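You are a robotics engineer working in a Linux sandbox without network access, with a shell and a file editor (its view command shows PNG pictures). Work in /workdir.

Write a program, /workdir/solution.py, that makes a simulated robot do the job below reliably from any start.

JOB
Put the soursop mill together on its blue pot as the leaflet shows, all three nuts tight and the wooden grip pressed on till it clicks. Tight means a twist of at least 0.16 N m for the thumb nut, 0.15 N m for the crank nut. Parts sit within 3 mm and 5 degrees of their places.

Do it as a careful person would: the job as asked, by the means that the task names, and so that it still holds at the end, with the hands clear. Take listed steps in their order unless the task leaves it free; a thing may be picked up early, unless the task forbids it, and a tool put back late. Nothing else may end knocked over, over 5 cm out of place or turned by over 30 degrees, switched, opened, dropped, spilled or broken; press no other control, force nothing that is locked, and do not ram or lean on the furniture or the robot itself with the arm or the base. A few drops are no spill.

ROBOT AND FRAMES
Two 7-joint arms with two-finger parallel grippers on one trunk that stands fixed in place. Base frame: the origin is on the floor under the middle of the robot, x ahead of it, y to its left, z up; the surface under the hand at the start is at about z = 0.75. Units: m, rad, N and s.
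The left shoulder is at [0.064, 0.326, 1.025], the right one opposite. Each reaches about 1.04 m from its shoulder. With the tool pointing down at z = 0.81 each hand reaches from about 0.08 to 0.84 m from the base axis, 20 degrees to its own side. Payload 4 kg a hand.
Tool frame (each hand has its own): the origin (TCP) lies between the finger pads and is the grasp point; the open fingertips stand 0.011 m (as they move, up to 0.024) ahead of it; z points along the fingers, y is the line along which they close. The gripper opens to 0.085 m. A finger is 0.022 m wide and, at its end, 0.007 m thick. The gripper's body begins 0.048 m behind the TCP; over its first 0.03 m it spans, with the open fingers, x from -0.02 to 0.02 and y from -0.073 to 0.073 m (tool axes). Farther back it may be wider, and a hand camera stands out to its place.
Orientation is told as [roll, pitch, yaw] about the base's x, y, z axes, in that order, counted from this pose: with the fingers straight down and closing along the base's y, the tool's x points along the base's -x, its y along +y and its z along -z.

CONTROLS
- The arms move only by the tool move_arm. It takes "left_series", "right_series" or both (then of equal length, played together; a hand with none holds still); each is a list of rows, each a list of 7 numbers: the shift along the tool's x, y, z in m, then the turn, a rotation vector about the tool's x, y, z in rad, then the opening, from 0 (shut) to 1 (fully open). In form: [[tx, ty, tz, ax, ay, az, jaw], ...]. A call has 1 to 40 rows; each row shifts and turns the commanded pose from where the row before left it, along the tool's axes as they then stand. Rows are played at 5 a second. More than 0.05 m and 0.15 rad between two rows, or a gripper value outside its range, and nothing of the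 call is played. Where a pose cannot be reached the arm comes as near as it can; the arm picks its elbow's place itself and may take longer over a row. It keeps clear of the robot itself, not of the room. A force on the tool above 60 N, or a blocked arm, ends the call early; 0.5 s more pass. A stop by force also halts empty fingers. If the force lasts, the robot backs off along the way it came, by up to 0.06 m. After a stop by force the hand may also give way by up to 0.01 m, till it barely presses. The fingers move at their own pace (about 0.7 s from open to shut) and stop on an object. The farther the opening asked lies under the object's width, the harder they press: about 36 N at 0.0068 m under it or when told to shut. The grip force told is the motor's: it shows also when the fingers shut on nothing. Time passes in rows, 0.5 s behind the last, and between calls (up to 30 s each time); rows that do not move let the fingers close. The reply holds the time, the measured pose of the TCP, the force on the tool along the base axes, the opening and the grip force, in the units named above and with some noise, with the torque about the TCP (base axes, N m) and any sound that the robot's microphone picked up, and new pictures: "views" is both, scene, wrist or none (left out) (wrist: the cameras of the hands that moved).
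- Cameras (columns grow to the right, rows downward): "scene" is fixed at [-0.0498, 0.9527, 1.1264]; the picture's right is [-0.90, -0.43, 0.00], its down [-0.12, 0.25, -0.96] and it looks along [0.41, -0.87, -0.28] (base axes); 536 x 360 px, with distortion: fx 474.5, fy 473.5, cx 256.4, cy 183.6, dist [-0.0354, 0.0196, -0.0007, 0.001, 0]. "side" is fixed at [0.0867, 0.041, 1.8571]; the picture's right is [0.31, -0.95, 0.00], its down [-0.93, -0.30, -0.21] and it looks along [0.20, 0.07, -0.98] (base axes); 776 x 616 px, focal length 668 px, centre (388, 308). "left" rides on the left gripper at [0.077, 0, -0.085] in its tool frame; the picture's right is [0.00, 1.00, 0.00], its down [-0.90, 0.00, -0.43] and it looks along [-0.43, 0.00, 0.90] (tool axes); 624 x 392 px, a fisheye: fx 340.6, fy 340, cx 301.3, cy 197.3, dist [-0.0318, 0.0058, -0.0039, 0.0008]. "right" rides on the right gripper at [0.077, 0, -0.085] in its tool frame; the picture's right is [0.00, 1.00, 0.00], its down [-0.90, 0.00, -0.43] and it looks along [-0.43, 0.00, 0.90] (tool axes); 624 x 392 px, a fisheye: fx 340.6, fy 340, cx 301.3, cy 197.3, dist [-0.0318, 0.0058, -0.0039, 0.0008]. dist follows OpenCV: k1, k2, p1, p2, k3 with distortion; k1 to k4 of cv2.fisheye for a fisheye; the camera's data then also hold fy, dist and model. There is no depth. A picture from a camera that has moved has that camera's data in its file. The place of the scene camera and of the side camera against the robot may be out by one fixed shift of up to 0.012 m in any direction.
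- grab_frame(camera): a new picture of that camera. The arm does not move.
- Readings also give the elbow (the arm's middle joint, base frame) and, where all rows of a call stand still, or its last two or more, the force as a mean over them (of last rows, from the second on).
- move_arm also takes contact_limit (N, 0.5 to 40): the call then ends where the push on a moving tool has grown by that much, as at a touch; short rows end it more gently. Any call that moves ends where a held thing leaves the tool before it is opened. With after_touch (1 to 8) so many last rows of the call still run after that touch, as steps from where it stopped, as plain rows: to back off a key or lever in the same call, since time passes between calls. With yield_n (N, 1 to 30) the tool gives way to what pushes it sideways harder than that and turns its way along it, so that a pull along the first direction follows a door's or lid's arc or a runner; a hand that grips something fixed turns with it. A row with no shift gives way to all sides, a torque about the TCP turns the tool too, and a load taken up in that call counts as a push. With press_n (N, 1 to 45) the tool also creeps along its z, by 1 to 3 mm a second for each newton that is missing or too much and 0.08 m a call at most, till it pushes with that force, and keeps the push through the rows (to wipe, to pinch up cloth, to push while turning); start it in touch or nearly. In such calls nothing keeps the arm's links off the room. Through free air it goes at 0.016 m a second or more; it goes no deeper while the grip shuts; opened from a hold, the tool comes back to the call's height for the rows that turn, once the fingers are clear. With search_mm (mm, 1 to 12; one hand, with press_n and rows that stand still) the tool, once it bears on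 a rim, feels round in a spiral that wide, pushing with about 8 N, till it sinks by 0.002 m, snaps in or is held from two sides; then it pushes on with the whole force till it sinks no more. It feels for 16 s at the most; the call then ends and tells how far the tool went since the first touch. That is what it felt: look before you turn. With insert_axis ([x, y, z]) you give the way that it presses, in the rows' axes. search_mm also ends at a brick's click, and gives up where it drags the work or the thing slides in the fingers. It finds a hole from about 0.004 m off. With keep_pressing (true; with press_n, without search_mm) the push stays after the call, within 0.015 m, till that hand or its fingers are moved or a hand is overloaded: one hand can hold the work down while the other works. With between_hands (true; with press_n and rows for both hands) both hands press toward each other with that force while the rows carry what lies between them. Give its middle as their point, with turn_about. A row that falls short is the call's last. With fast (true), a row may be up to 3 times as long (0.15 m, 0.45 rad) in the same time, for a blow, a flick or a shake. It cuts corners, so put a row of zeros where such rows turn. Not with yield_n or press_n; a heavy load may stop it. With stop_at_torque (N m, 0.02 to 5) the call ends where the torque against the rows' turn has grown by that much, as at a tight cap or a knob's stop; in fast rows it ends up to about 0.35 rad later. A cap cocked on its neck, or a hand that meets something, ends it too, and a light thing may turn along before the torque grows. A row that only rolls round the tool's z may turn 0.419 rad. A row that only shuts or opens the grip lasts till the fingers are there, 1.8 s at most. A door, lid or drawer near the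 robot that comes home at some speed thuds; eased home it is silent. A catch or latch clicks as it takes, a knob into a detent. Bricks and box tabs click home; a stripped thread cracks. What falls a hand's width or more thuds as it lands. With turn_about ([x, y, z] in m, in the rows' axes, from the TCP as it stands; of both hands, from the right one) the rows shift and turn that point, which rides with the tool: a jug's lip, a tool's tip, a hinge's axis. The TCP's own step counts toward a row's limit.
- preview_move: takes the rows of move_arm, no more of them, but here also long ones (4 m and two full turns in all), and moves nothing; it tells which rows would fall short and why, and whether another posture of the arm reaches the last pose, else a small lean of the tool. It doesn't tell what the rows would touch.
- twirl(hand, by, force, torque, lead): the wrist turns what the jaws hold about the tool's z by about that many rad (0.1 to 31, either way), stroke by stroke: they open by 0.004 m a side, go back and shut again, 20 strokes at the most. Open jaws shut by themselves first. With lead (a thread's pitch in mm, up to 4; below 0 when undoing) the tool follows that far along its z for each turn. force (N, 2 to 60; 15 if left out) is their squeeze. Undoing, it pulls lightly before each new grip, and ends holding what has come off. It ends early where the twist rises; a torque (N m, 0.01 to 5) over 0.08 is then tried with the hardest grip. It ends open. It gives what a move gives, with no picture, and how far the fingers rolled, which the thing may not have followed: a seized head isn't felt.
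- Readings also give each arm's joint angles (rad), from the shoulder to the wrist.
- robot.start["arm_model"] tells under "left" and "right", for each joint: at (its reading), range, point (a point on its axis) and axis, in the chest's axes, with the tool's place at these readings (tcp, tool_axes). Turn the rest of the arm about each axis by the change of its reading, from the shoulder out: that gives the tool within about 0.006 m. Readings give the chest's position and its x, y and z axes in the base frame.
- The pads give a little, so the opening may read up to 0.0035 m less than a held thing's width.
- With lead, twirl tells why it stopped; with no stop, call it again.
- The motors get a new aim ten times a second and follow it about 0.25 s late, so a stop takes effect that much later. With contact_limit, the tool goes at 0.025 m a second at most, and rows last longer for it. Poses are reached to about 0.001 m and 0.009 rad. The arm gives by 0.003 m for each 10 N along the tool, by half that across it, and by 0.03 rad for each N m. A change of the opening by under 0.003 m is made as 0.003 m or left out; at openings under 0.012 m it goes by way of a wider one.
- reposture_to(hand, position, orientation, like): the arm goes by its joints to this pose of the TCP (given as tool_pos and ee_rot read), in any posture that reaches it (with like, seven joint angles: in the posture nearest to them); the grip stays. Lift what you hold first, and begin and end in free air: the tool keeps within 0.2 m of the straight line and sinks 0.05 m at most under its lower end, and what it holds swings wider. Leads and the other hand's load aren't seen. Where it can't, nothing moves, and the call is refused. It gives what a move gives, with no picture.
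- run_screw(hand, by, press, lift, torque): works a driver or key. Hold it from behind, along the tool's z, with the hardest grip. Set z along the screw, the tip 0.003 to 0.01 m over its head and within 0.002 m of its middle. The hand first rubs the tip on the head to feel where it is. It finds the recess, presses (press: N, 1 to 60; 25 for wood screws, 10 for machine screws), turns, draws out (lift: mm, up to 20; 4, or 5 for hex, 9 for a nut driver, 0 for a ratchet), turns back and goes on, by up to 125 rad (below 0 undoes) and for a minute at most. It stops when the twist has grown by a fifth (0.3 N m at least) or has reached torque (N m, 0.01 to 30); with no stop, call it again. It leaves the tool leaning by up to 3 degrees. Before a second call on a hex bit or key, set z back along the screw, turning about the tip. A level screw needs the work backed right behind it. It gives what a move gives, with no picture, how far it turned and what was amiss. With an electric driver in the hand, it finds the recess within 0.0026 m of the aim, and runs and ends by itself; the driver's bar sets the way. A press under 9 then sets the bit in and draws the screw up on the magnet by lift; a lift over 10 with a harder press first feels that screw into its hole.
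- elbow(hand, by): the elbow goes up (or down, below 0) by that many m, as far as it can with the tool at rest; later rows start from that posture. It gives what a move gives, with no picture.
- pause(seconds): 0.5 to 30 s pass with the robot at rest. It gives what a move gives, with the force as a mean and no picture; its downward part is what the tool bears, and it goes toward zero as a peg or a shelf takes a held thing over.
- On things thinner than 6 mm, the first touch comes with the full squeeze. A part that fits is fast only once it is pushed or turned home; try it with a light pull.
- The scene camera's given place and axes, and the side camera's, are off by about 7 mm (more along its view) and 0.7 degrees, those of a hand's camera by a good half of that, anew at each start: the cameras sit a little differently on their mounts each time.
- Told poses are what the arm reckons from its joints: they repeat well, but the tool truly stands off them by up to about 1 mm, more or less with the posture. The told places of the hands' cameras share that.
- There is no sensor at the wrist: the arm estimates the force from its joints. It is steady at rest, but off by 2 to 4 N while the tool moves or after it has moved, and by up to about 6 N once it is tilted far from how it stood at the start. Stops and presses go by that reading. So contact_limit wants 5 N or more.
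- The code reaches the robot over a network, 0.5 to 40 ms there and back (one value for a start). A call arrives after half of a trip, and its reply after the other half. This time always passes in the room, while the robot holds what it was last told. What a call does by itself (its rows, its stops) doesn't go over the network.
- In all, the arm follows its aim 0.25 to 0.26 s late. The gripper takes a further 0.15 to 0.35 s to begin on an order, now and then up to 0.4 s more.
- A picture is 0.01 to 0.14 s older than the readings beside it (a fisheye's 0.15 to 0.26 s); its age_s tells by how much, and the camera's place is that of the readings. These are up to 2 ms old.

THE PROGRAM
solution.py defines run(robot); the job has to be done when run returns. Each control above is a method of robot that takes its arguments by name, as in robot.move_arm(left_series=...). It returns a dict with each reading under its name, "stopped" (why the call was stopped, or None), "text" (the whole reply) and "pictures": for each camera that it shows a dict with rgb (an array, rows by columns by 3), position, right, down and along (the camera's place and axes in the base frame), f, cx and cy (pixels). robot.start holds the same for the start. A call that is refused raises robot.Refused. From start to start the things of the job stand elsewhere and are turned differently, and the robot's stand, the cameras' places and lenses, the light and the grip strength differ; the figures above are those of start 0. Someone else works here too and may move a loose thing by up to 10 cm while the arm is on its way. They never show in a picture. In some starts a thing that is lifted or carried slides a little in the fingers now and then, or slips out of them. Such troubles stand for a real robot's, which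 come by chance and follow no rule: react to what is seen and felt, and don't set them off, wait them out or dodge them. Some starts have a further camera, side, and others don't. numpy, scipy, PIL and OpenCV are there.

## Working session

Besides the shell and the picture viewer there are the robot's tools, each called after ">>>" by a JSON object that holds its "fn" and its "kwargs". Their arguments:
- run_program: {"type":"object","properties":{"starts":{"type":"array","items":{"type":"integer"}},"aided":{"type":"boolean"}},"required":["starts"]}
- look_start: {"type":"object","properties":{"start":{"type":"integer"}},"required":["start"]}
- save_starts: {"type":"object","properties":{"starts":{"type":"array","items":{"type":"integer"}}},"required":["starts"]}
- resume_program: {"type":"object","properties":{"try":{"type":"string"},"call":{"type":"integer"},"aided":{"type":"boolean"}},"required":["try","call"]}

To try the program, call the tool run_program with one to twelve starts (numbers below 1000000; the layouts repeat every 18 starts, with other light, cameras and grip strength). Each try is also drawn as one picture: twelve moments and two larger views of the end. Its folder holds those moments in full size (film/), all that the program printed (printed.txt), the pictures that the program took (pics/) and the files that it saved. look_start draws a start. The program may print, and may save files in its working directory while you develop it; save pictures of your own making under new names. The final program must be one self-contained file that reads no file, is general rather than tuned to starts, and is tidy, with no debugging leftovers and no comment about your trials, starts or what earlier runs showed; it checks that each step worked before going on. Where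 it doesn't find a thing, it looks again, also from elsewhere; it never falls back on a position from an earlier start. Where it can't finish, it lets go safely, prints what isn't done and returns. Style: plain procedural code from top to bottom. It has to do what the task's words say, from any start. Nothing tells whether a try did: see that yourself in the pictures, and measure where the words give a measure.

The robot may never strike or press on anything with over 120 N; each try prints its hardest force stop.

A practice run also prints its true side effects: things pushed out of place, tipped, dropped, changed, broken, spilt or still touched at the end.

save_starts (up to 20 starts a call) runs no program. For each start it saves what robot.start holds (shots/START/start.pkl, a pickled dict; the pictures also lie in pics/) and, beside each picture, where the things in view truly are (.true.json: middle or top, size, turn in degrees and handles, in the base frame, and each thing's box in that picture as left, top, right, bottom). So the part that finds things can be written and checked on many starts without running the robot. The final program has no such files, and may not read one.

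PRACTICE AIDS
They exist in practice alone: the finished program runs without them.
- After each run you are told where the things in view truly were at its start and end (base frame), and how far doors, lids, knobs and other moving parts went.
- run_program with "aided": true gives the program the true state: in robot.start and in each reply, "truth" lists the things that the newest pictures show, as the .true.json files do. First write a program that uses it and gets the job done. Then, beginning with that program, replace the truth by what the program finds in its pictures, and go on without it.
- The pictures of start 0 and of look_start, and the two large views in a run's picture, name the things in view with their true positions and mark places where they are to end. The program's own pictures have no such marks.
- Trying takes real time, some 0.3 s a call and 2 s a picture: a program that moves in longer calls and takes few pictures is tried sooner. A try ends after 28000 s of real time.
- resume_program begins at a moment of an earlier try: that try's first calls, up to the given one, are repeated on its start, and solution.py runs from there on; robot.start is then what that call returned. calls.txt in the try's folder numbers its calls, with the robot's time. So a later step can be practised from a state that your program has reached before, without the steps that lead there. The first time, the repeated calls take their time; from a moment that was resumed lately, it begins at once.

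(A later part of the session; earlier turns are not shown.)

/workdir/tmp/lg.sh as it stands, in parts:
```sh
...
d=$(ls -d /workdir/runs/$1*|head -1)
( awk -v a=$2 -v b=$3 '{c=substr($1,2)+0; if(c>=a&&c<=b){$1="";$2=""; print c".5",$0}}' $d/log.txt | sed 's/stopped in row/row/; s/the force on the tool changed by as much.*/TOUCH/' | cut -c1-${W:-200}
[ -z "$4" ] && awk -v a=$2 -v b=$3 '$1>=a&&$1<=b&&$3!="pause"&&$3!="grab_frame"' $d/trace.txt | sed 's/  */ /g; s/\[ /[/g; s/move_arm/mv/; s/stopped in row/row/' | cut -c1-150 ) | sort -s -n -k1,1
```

```bash
cd /workdir; for s in 59 60 61 63 64 65; do echo == $s; grep -E "STATE|heard|Error" runs/034_start$s/log.txt | sed 's/^\[[0-9]* [0-9]*s\] //; s/STATE //; s/rolled/r/; s/rotor //; s/crank //; s/ nut z/ /; s/hop //' | cut -c1-120; done; python3 tmp/tn.py 034 | grep thumb | cut -c1-100
```

```text
== 59
move_arm {} | stopped in row 5 (left hand): the held thing left the tool; the commanded pose is now the measured one | h
paddle 6.0 (0.034, 70, 28, 1)
touch [-0.9  0.4 -2.3] [-0.8 -0.2  0.9]
start | N-2160 off 0 69 -103/t2 77/t7/z902 917 F [-0.9 -0.3  0.7]
by3 tq0.1 r 172  | N-1990 off 0 69 -103/t2 77/t7/z902 917 F [ 0.5 -1.   1.5]
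by15 tq0.1 r 770  | N-1232 off 0 69 -105/t2 75/t7/z902 915 F [-1.3  0.3  0.9]
by15 tq0.1 r 859  | N-375 off -1 69 -106/t2 73/t6/z903 912 F [-1.3  0.   0.7]
by6 tq0.06 r 344  | N-31 off -1 69 -106/t2 73/t2/z905 911 F [-0.1  0.4  0.1]
by6 tq0.1 r 32 STOP | N+7 off -1 69 -114/t2 65/t2/z905 911 F [-2.1 -0.4  4.1]
by3 tq0.15 r 2 STOP | N+12 off -1 69 -124/t2 55/t2/z905 911 F [-1.6  0.2  5.2]
by3 tq0.2 r 171  | N+18 off -1 69 66/t2 -115/t2/z906 911 F [-0.7  0.   2.6]
by3 tq0.28 r 172  | N+470 off 0 69 -1/t0 179/t0/z905 911 F [-0.9 -0.6 -0.7]
by3 tq0.28 r 172  | N+573 off 0 68 -34/t1 146/t1/z905 911 F [-2.4  0.2 -1.3]
freed | N+573 off 0 68 -31/t0 149/t0/z905 911 F [-0.5  2.6  0.7]
== 60
paddle 5.9 (0.034, 70, 28, 1)
touch [-0.3  0.6 -1.3] [ 0.6 -1.5 -0.4]
start | N-2160 off 0 68 77/t1 77/t6/z903 917 F [ 0.7 -1.6 -0.5]
by3 tq0.1 r 172  | N-1990 off 0 68 76/t1 76/t6/z903 917 F [ 0.1 -1.9  0.4]
by15 tq0.1 r 770  | N-1225 off 0 68 73/t2 73/t7/z902 915 F [ 0.4 -1.9  0.1]
by15 tq0.1 r 720  | N-509 off 0 68 72/t1 72/t6/z903 913 F [ 0.9 -2.4  0.4]
by6 tq0.06 r 344  | N-167 off -1 68 72/t2 71/t4/z904 912 F [ 0.5 -2.   0.5]
by6 tq0.1 r 165 STOP | N+11 off -1 68 68/t2 67/t2/z905 911 F [-0.5  0.6  1.2]
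by3 tq0.15 r 12 STOP | N+14 off -1 67 55/t2 54/t2/z905 911 F [-0.2  0.9  3.6]
by3 tq0.2 r 2 STOP | N+20 off -2 67 45/t3 43/t3/z905 911 F [0.  0.  4.1]
by3 tq0.28 r 172  | N+24 off -1 67 -118/t2 -119/t2/z905 911 F [ 0.9 -2.   2. ]
by3 tq0.28 r 172  | N+478 off -1 67 177/t0 176/t0/z905 911 F [ 1.1 -1.3 -0.8]
freed | N+477 off 0 67 178/t0 178/t0/z905 911 F [ 2.8 -0.1  0.5]
== 61
move_arm {} | stopped in row 7 (left hand): the held thing left the tool; the commanded pose is now the measured one | h
paddle 5.7 (0.038, 70, 28, 1)
touch [-0.2  0.1 -2. ] [-0.1 -2.8 -1.2]
start | N-2160 off 0 -118 69/t2 69/t7/z902 917 F [-0.6 -2.5 -1.1]
by3 tq0.1 r 172  | N-1989 off 0 -118 68/t2 68/t6/z903 917 F [ 0.1 -2.3 -1. ]
by15 tq0.1 r 750  | N-1242 off 0 -118 68/t2 68/t6/z903 915 F [ 0.7 -2.1  0.6]
by15 tq0.1 r 859  | N-386 off -1 -118 68/t2 67/t5/z903 912 F [ 0.4 -1.   0.3]
by6 tq0.06 r 344  | N-44 off -1 -118 69/t2 68/t2/z905 911 F [-0.9 -0.9 -0.2]
by6 tq0.1 r 42 STOP | N+7 off -1 -118 68/t2 67/t2/z905 911 F [-0.5 -1.6 -2.2]
by3 tq0.15 r 11 STOP | N+13 off 0 -118 57/t2 57/t2/z905 911 F [ 1.4 -1.8  1.4]
by3 tq0.2 r 2 STOP | N+18 off -1 -118 49/t2 48/t2/z905 911 F [ 1.  -1.5  4.2]
by3 tq0.28 r 172  | N+25 off 0 -118 -109/t1 -109/t1/z905 911 F [-0.2 -2.9 -0.4]
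by3 tq0.28 r 172  | N+464 off -1 -118 167/t0 166/t1/z905 911 F [-2.  -2.9 -2. ]
freed | N+463 off 0 -118 169/t0 169/t0/z905 911 F [-1.3  0.7 -1. ]
== 63
move_arm {} | stopped in row 3 (left hand): the held thing left the tool; the commanded pose is now the measured one | h
start | N-2160 off 0 51 -120/t1 60/t7/z903 917 F [3.  1.1 1.4]
by3 tq0.1 r 172  | N-1989 off 1 51 -120/t1 61/t7/z903 917 F [ 1.6 -0.3  1.1]
by15 tq0.1 r 820  | N-1168 off 0 51 -119/t1 61/t6/z903 914 F [ 1.8 -1.4  0.5]
by15 tq0.1 r 720  | N-449 off 1 51 -120/t1 61/t6/z903 912 F [ 3.5 -1.3  1.7]
by6 tq0.1 r 264 STOP | N-175 off 1 51 -120/t3 61/t5/z903 912 F [2.3 0.8 3.8]
by3 tq0.2 r 172  | N-3 off 0 51 -119/t3 61/t3/z904 911 F [3.7 0.9 9.7]
by3 tq0.28 r 2 STOP | N+2 off 0 51 -119/t3 61/t3/z904 911 F [3.4 0.7 8.4]
regripped | N+2 off 0 51 -120/t3 60/t3/z904 911 F [2.1 1.3 0.7]
by3 tq0.15 r 11 STOP | N+1 off 7 51 -127/t2 60/t2/z904 911 F [2.2 0.4 0.9]
by3 tq0.28 r 2 STOP | N+1 off 7 51 -127/t2 60/t2/z904 911 F [ 3.3 -1.8  0.9]
paddle 5.3 (0.034, 250, 28, -1)
touch [ 0.5 -0.7  1.1] [-2.2 -1.   0.4]
paddle held | N+1 off 7 51 -127/t2 60/t2/z904 911 F [ 3.3 -1.9  1. ]
centred | N+1 off 6 51 -132/t2 54/t2/z904 911 F [0.9 2.4 0.4]
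centred | N+1 off 5 51 -137/t2 48/t2/z904 911 F [ 1.3 -1.3  1.5]
centred | N+2 off 3 51 -140/t2 43/t2/z904 911 F [2.  1.5 0. ]
centred | N+2 off 2 51 -142/t2 40/t2/z904 911 F [1.9 1.  3.5]
left off | N+2 off 2 51 -140/t3 42/t3/z904 911 F [ 2.5 -1.5 -1.2]
by6 tq0.1 r 2 STOP | N+1 off 2 51 -145/t3 37/t3/z904 911 F [-0.9 -0.7  2.2]
by3 tq0.2 r 76 STOP | N+2 off 7 51 149/t0 -24/t0/z905 911 F [-1.8  0.1 -1.7]
by3 tq0.28 r 18 STOP | N+2 off 7 50 144/t0 -29/t1/z905 911 F [-1.3 -1.2 -0.5]
freed | N+2 off 7 50 144/t1 -29/t1/z905 911 F [1.  0.  2.3]
== 64
start | N-2160 off 0 -113 75/t1 75/t1/z905 917 F [-0.1 -1.  -0.9]
by3 tq0.1 r 172  | N-1996 off 6 -113 68/t0 74/t1/z905 917 F [-1.2 -0.8 -0.4]
by15 tq0.1 r 810  | N-1189 off 6 -113 68/t0 74/t1/z905 914 F [-1.  -1.7 -1.2]
by15 tq0.1 r 720  | N-471 off 6 -113 68/t0 74/t0/z905 912 F [-1.1 -0.9 -1.2]
by6 tq0.1 r 344  | N-128 off 7 -113 68/t0 75/t0/z905 911 F [-0.5 -0.3 -1.1]
by3 tq0.2 r 164 STOP | N+35 off 8 -113 67/t0 75/t0/z905 911 F [-0.6 -0.4 -0.2]
by3 tq0.28 r 41 STOP | N+52 off 8 -113 67/t0 75/t0/z905 911 F [-0.2 -0.4 -0.1]
regripped | N+52 off 8 -113 67/t0 75/t0/z905 911 F [ 0.3 -0.6  0. ]
by3 tq0.15 r 147 STOP | N+218 off 9 -113 65/t0 74/t0/z904 910 F [ 0.2  0.6 -0.4]
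by3 tq0.28 r 1 STOP | N+218 off 10 -113 64/t0 74/t0/z904 910 F [-0.3 -0.5  0.1]
paddle 6.1 (0.034, 250, 28, -1)
touch [0.6 0.2 0.8] [-0.7 -1.2  1.3]
paddle held | N+218 off 8 -113 66/t0 74/t0/z904 910 F [ 0.  -0.3  0.1]
centred | N+218 off 7 -113 60/t1 67/t1/z905 910 F [ 0.  -1.3  0.9]
centred | N+218 off 3 -113 56/t1 59/t1/z905 910 F [-0.3  0.1  3.2]
centred | N+218 off 1 -113 56/t1 57/t1/z905 910 F [-1.   1.1  0.7]
left off | N+203 off 10 -113 57/t2 67/t2/z905 911 F [ 0.6 -1.7  0.4]
by6 tq0.1 r 2 STOP | N+201 off 14 -113 52/t2 66/t2/z905 911 F [-1.2 -1.3  4.3]
by3 tq0.2 r 74 STOP | N+217 off 13 -113 -17/t0 -4/t0/z904 911 F [-2.6 -2.   1. ]
by3 tq0.28 r 28 STOP | N+218 off 13 -114 -26/t0 -13/t0/z904 911 F [-1.4 -1.1  2.5]
freed | N+217 off 14 -114 -26/t0 -12/t0/z904 911 F [ 0.1 -0.4 -0.8]
== 65
start | N-2160 off -1 -121 66/t0 65/t1/z905 917 F [ 0.   3.5 -2. ]
by3 tq0.1 r 172  | N-1996 off 6 -121 59/t0 65/t1/z905 917 F [-0.6  3.3 -1.8]
by15 tq0.1 r 820  | N-1178 off 6 -121 59/t0 65/t1/z905 914 F [ 0.2  2.9 -1.4]
by15 tq0.1 r 720  | N-462 off 7 -121 58/t0 65/t1/z905 912 F [ 0.1  3.8 -2. ]
by6 tq0.1 r 344  | N-120 off 7 -121 58/t0 65/t1/z905 911 F [ 0.3  3.5 -3.2]
by3 tq0.2 r 138 STOP | N+25 off 7 -121 58/t1 65/t1/z905 911 F [ 1.1  1.9 -2.2]
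by3 tq0.28 r 2 STOP | N+36 off 7 -121 58/t0 65/t0/z905 911 F [ 0.3  2.  -2. ]
regripped | N+37 off 7 -121 58/t0 65/t0/z905 911 F [ 0.1  2.1 -1.6]
by3 tq0.15 r 172  | N+206 off 8 -121 57/t0 65/t0/z904 910 F [-0.8  2.2 -1.6]
by3 tq0.28 r 2 STOP | N+214 off 9 -121 55/t0 64/t0/z904 910 F [ 0.1  2.2 -2.4]
paddle 5.3 (0.034, 70, 28, 1)
touch [-0.   1.2  1.4] [-2.  -1.4  3.4]
paddle held | N+214 off 8 -121 56/t0 64/t0/z904 910 F [ 0.1  2.6 -2.4]
centred | N+214 off 8 -121 49/t0 57/t0/z904 910 F [-2.9  2.  -1.4]
centred | N+215 off 5 -121 44/t1 49/t1/z904 910 F [-1.9  3.3 -1.5]
centred | N+214 off 3 -121 41/t0 44/t0/z904 910 F [-3.1  2.7 -0.4]
centred | N+214 off 0 -121 41/t1 41/t1/z904 910 F [-3.2  1.1 -1.3]
left off | N+213 off 1 -121 43/t2 44/t2/z905 911 F [-1.7  1.9 -2.2]
by6 tq0.1 r 2 STOP | N+213 off 2 -121 32/t2 34/t2/z905 911 F [-2.5 -0.4  7.6]
by3 tq0.2 r 172  | N+212 off 4 -121 -136/t1 -132/t1/z905 911 F [-1.3 -0.2  6.7]
by3 tq0.28 r 120 STOP | N+574 off 13 -122 143/t0 156/t0/z904 911 F [-1.5 -0.9  2.6]
freed | N+573 off 13 -122 143/t0 156/t0/z904 911 F [-1.   0.3 -1.3]
034_start59 thumb nut turned 2160+16 rolled 2160+1 then [36.] hop -6.0
034_start59 thumb nut turned 2160+15 rolled 2160-15 then [57.  2.] hop -6.0
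034_start60 thumb nut turned 2160+16 rolled 2160-25 then [11.] hop -5.0
034_start60 thumb nut turned 2160+17 rolled 2160-15 then [8.] hop -4.0
034_start61 thumb nut turned 2160+14 rolled 2160-19 then [36.] hop -5.0
034_start61 thumb nut turned 2160+15 rolled 2160-1 then [8.] hop -3.0
034_start63 thumb nut turned 2160+17 rolled 2160+5 then [2.] hop -7.0
034_start63 thumb nut turned 2160+16 rolled 2160-10 then [2.] hop -1.0
034_start64 thumb nut turned 2160+13 rolled 2160-15 then [11.] hop 0.0
034_start64 thumb nut turned 2160+11 rolled 2160-6 then [16.] hop -1.0
034_start65 thumb nut turned 2160+14 rolled 2160-16 then [40.] hop -4.0
034_start65 thumb nut turned 2160+16 rolled 2160+5 then [57.  2.] hop -6.0
034_start66 thumb nut turned 2160+16 rolled 2160-17 then [10.] hop -4.0
034_start67 thumb nut turned 2160+12 rolled 2160-30 then [57. 11.] hop -5.0
034_start67 thumb nut turned 2160+13 rolled 2160+15 then [57.  2.] hop -4.0
```

```bash
cd /workdir && for s in 45 49; do grep -E "STATE|twirl" runs/031_start$s/log.txt | sed 's/^\[[0-9]* [0-9]*s\] //; s/STATE //' | cut -c1-250; done; grep -E "twirl" runs/034_start60/log.txt | sed 's/^\[[0-9]* [0-9]*s\] //' | cut -c1-330 | tail -14
```

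```text
start hop 65 nut-hop 0 z886 [0.878, 0.894] tilt 0
twirl {'hand': 'left', 'lead': 1.0, 'by': 0.3, 'torque': 0.1} |  | fingers rolled: 0.297 / strokes: 1
{'by': 0.3, 'torque': 0.1} rolled 17 total 17  hop 65 nut-hop 344 z886 [0.878, 0.894] tilt 0
twirl {'hand': 'left', 'lead': 1.0, 'by': 1.2, 'torque': 0.1} |  | fingers rolled: 1.204 / strokes: 2
{'by': 1.2, 'torque': 0.1} rolled 69 total 86  hop 65 nut-hop 275 z886 [0.878, 0.894] tilt 0
twirl {'hand': 'left', 'lead': 1.0, 'by': 12, 'torque': 0.1} |  | fingers rolled: 12.008 / strokes: 5
{'by': 12, 'torque': 0.1} rolled 688 total 774  hop 64 nut-hop 308 z884 [0.876, 0.892] tilt 0
twirl {'hand': 'left', 'lead': 1.0, 'by': 12, 'torque': 0.1} |  | fingers rolled: 12.008 / strokes: 5
{'by': 12, 'torque': 0.1} rolled 688 total 1462  hop 64 nut-hop 342 z882 [0.874, 0.89] tilt 0
twirl {'hand': 'left', 'lead': 1.0, 'by': 9, 'torque': 0.1} |  | fingers rolled: 9.006 / strokes: 4
{'by': 9, 'torque': 0.1} rolled 516 total 1978  hop 63 nut-hop 187 z880 [0.872, 0.888] tilt 0
twirl {'hand': 'left', 'lead': 1.0, 'by': 2.5, 'torque': 0.1} |  | fingers rolled: 2.496 / strokes: 2
{'by': 2.5, 'torque': 0.1} rolled 143 total 2121  hop 63 nut-hop 44 z880 [0.872, 0.888] tilt 0
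twirl {'hand': 'left', 'lead': 1.0, 'by': 2.5, 'torque': 0.1} | the twist at the wrist rose to the torque asked for | fingers rolled: 0.367 / strokes: 2 / stopped: the twist at the wrist rose to the torque asked for
{'by': 2.5, 'torque': 0.1} rolled 21 total 2142 the twist at the wrist rose to hop 63 nut-hop 9 z880 [0.872, 0.888] tilt 0
twirl {'hand': 'left', 'lead': 1.0, 'by': 0.6, 'torque': 0.15, 'force': 40} | the twist at the wrist rose to the torque asked for | fingers rolled: 0.035 / strokes: 2 / stopped: the twist at the wrist rose to the torque asked for
{'by': 0.6, 'torque': 0.15, 'force': 40} rolled 2 total 2144 the twist at the wrist rose to hop 63 nut-hop 1 z880 [0.872, 0.888] tilt 0
twirl {'hand': 'left', 'lead': 1.0, 'by': 0.6, 'torque': 0.2, 'force': 40} | the twist at the wrist rose to the torque asked for | fingers rolled: 0.279 / strokes: 2 / stopped: the twist at the wrist rose to the torque asked for
{'by': 0.6, 'torque': 0.2, 'force': 40} rolled 16 total 2160 the twist at the wrist rose to hop 59 nut-hop 0 z880 [0.872, 0.888] tilt 0
twirl {'hand': 'left', 'lead': 1.0, 'by': 0.6, 'torque': 0.28, 'force': 40} | the twist at the wrist rose to the torque asked for | fingers rolled: 0.035 / strokes: 2 / stopped: the twist at the wrist rose to the torque asked for
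{'by': 0.6, 'torque': 0.28, 'force': 40} rolled 2 total 2162 the twist at the wrist rose to hop 50 nut-hop 0 z880 [0.872, 0.888] tilt 0
twirl {'hand': 'left', 'lead': 1.0, 'by': 0.6, 'torque': 0.28, 'force': 40} | the twist at the wrist rose to the torque asked for | fingers rolled: 0.035 / strokes: 2 / stopped: the twist at the wrist rose to the torque asked for
{'by': 0.6, 'torque': 0.28, 'force': 40} rolled 2 total 2164 the twist at the wrist rose to hop 38 nut-hop 0 z880 [0.872, 0.888] tilt 0
twirl {'hand': 'left', 'lead': 1.0, 'by': 0.6, 'torque': 0.4, 'force': 40} |  | fingers rolled: 0.593 / strokes: 2
{'by': 0.6, 'torque': 0.4, 'force': 40} rolled 34 total 2198  hop 29 nut-hop 0 z880 [0.872, 0.888] tilt 0
start hop -103 nut-hop 186 z886 [0.878, 0.894] tilt 0
twirl {'hand': 'left', 'lead': 1.0, 'by': 0.3, 'torque': 0.1} |  | fingers rolled: 0.297 / strokes: 1
{'by': 0.3, 'torque': 0.1} rolled 17 total 17  hop -103 nut-hop 169 z886 [0.878, 0.894] tilt 0
twirl {'hand': 'left', 'lead': 1.0, 'by': 1.2, 'torque': 0.1} |  | fingers rolled: 1.204 / strokes: 2
{'by': 1.2, 'torque': 0.1} rolled 69 total 86  hop -103 nut-hop 100 z886 [0.878, 0.894] tilt 0
twirl {'hand': 'left', 'lead': 1.0, 'by': 12, 'torque': 0.1} |  | fingers rolled: 12.008 / strokes: 5
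{'by': 12, 'torque': 0.1} rolled 688 total 774  hop -104 nut-hop 133 z884 [0.876, 0.892] tilt 0
twirl {'hand': 'left', 'lead': 1.0, 'by': 12, 'torque': 0.1} |  | fingers rolled: 12.008 / strokes: 5
{'by': 12, 'torque': 0.1} rolled 688 total 1462  hop -104 nut-hop 164 z882 [0.874, 0.89] tilt 0
twirl {'hand': 'left', 'lead': 1.0, 'by': 9, 'torque': 0.1} |  | fingers rolled: 9.006 / strokes: 4
{'by': 9, 'torque': 0.1} rolled 516 total 1978  hop -104 nut-hop 7 z880 [0.872, 0.888] tilt 0
twirl {'hand': 'left', 'lead': 1.0, 'by': 2.5, 'torque': 0.1} |  | fingers rolled: 2.496 / strokes: 2
{'by': 2.5, 'torque': 0.1} rolled 143 total 2121  hop -103 nut-hop 222 z880 [0.872, 0.888] tilt 0
twirl {'hand': 'left', 'lead': 1.0, 'by': 2.5, 'torque': 0.1} | the twist at the wrist rose to the torque asked for | fingers rolled: 0.209 / strokes: 2 / stopped: the twist at the wrist rose to the torque asked for
{'by': 2.5, 'torque': 0.1} rolled 12 total 2133 the twist at the wrist rose to hop -104 nut-hop 203 z880 [0.872, 0.888] tilt 0
twirl {'hand': 'left', 'lead': 1.0, 'by': 0.6, 'torque': 0.15, 'force': 40} | the twist at the wrist rose to the torque asked for | fingers rolled: 0.035 / strokes: 2 / stopped: the twist at the wrist rose to the torque asked for
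{'by': 0.6, 'torque': 0.15, 'force': 40} rolled 2 total 2135 the twist at the wrist rose to hop -105 nut-hop 197 z880 [0.872, 0.888] tilt 0
twirl {'hand': 'left', 'lead': 1.0, 'by': 0.6, 'torque': 0.2, 'force': 40} | the twist at the wrist rose to the torque asked for | fingers rolled: 0.017 / strokes: 2 / stopped: the twist at the wrist rose to the torque asked for
{'by': 0.6, 'torque': 0.2, 'force': 40} rolled 1 total 2136 the twist at the wrist rose to hop -105 nut-hop 187 z880 [0.872, 0.888] tilt 0
twirl {'hand': 'left', 'lead': 1.0, 'by': 0.6, 'torque': 0.28, 'force': 40} | the twist at the wrist rose to the torque asked for | fingers rolled: 0.035 / strokes: 2 / stopped: the twist at the wrist rose to the torque asked for
{'by': 0.6, 'torque': 0.28, 'force': 40} rolled 2 total 2138 the twist at the wrist rose to hop -113 nut-hop 186 z880 [0.872, 0.888] tilt 0
twirl {'hand': 'left', 'lead': 1.0, 'by': 0.6, 'torque': 0.28, 'force': 40} | the twist at the wrist rose to the torque asked for | fingers rolled: 0.035 / strokes: 2 / stopped: the twist at the wrist rose to the torque asked for
{'by': 0.6, 'torque': 0.28, 'force': 40} rolled 2 total 2140 the twist at the wrist rose to hop -120 nut-hop 186 z880 [0.872, 0.888] tilt 0
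twirl {'hand': 'left', 'lead': 1.0, 'by': 0.6, 'torque': 0.4, 'force': 40} |  | fingers rolled: 0.593 / strokes: 1
{'by': 0.6, 'torque': 0.4, 'force': 40} rolled 34 total 2174  hop -141 nut-hop 187 z880 [0.872, 0.888] tilt 0
twirl {'hand': 'left', 'lead': 1.0, 'by': 1.0, 'force': 40, 'torque': 0.28} | the twist at the wrist rose to the torque asked for | fingers rolled: 0.192 / strokes: 2 / stopped: the twist at the wrist rose to the torque asked for
twirl {'hand': 'left', 'lead': 1.0, 'by': 15, 'torque': 0.1} |  | fingers rolled: 14.992 / strokes: 6
twirl {'hand': 'left', 'lead': 1.0, 'by': 15, 'torque': 0.1} |  | fingers rolled: 14.137 / strokes: 6
twirl {'hand': 'left', 'lead': 1.0, 'by': 15, 'torque': 0.1} | the twist at the wrist rose to the torque asked for | fingers rolled: 8.308 / strokes: 5 / stopped: the twist at the wrist rose to the torque asked for
twirl {'hand': 'left', 'lead': 1.0, 'by': 1.0, 'force': 40, 'torque': 0.28} | the twist at the wrist rose to the torque asked for | fingers rolled: 0.14 / strokes: 2 / stopped: the twist at the wrist rose to the torque asked for
twirl {'hand': 'left', 'lead': 1.0, 'by': 3, 'torque': 0.1} |  | fingers rolled: 3.002 / strokes: 2
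twirl {'hand': 'left', 'lead': 1.0, 'by': 15, 'torque': 0.1} |  | fingers rolled: 13.439 / strokes: 5
twirl {'hand': 'left', 'lead': 1.0, 'by': 15, 'torque': 0.1} |  | fingers rolled: 12.566 / strokes: 5
twirl {'hand': 'left', 'lead': 1.0, 'by': 6, 'torque': 0.06} |  | fingers rolled: 6.004 / strokes: 3
twirl {'hand': 'left', 'lead': 1.0, 'by': 6, 'torque': 0.1} | the twist at the wrist rose to the torque asked for | fingers rolled: 2.88 / strokes: 3 / stopped: the twist at the wrist rose to the torque asked for
twirl {'hand': 'left', 'lead': 1.0, 'by': 3, 'torque': 0.15, 'force': 40} | the twist at the wrist rose to the torque asked for | fingers rolled: 0.209 / strokes: 2 / stopped: the twist at the wrist rose to the torque asked for
twirl {'hand': 'left', 'lead': 1.0, 'by': 3, 'torque': 0.2, 'force': 40} | the twist at the wrist rose to the torque asked for | fingers rolled: 0.035 / strokes: 2 / stopped: the twist at the wrist rose to the torque asked for
twirl {'hand': 'left', 'lead': 1.0, 'by': 3, 'torque': 0.28, 'force': 40} |  | fingers rolled: 3.002 / strokes: 3
twirl {'hand': 'left', 'lead': 1.0, 'by': 3, 'torque': 0.28, 'force': 40} |  | fingers rolled: 3.002 / strokes: 3
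```

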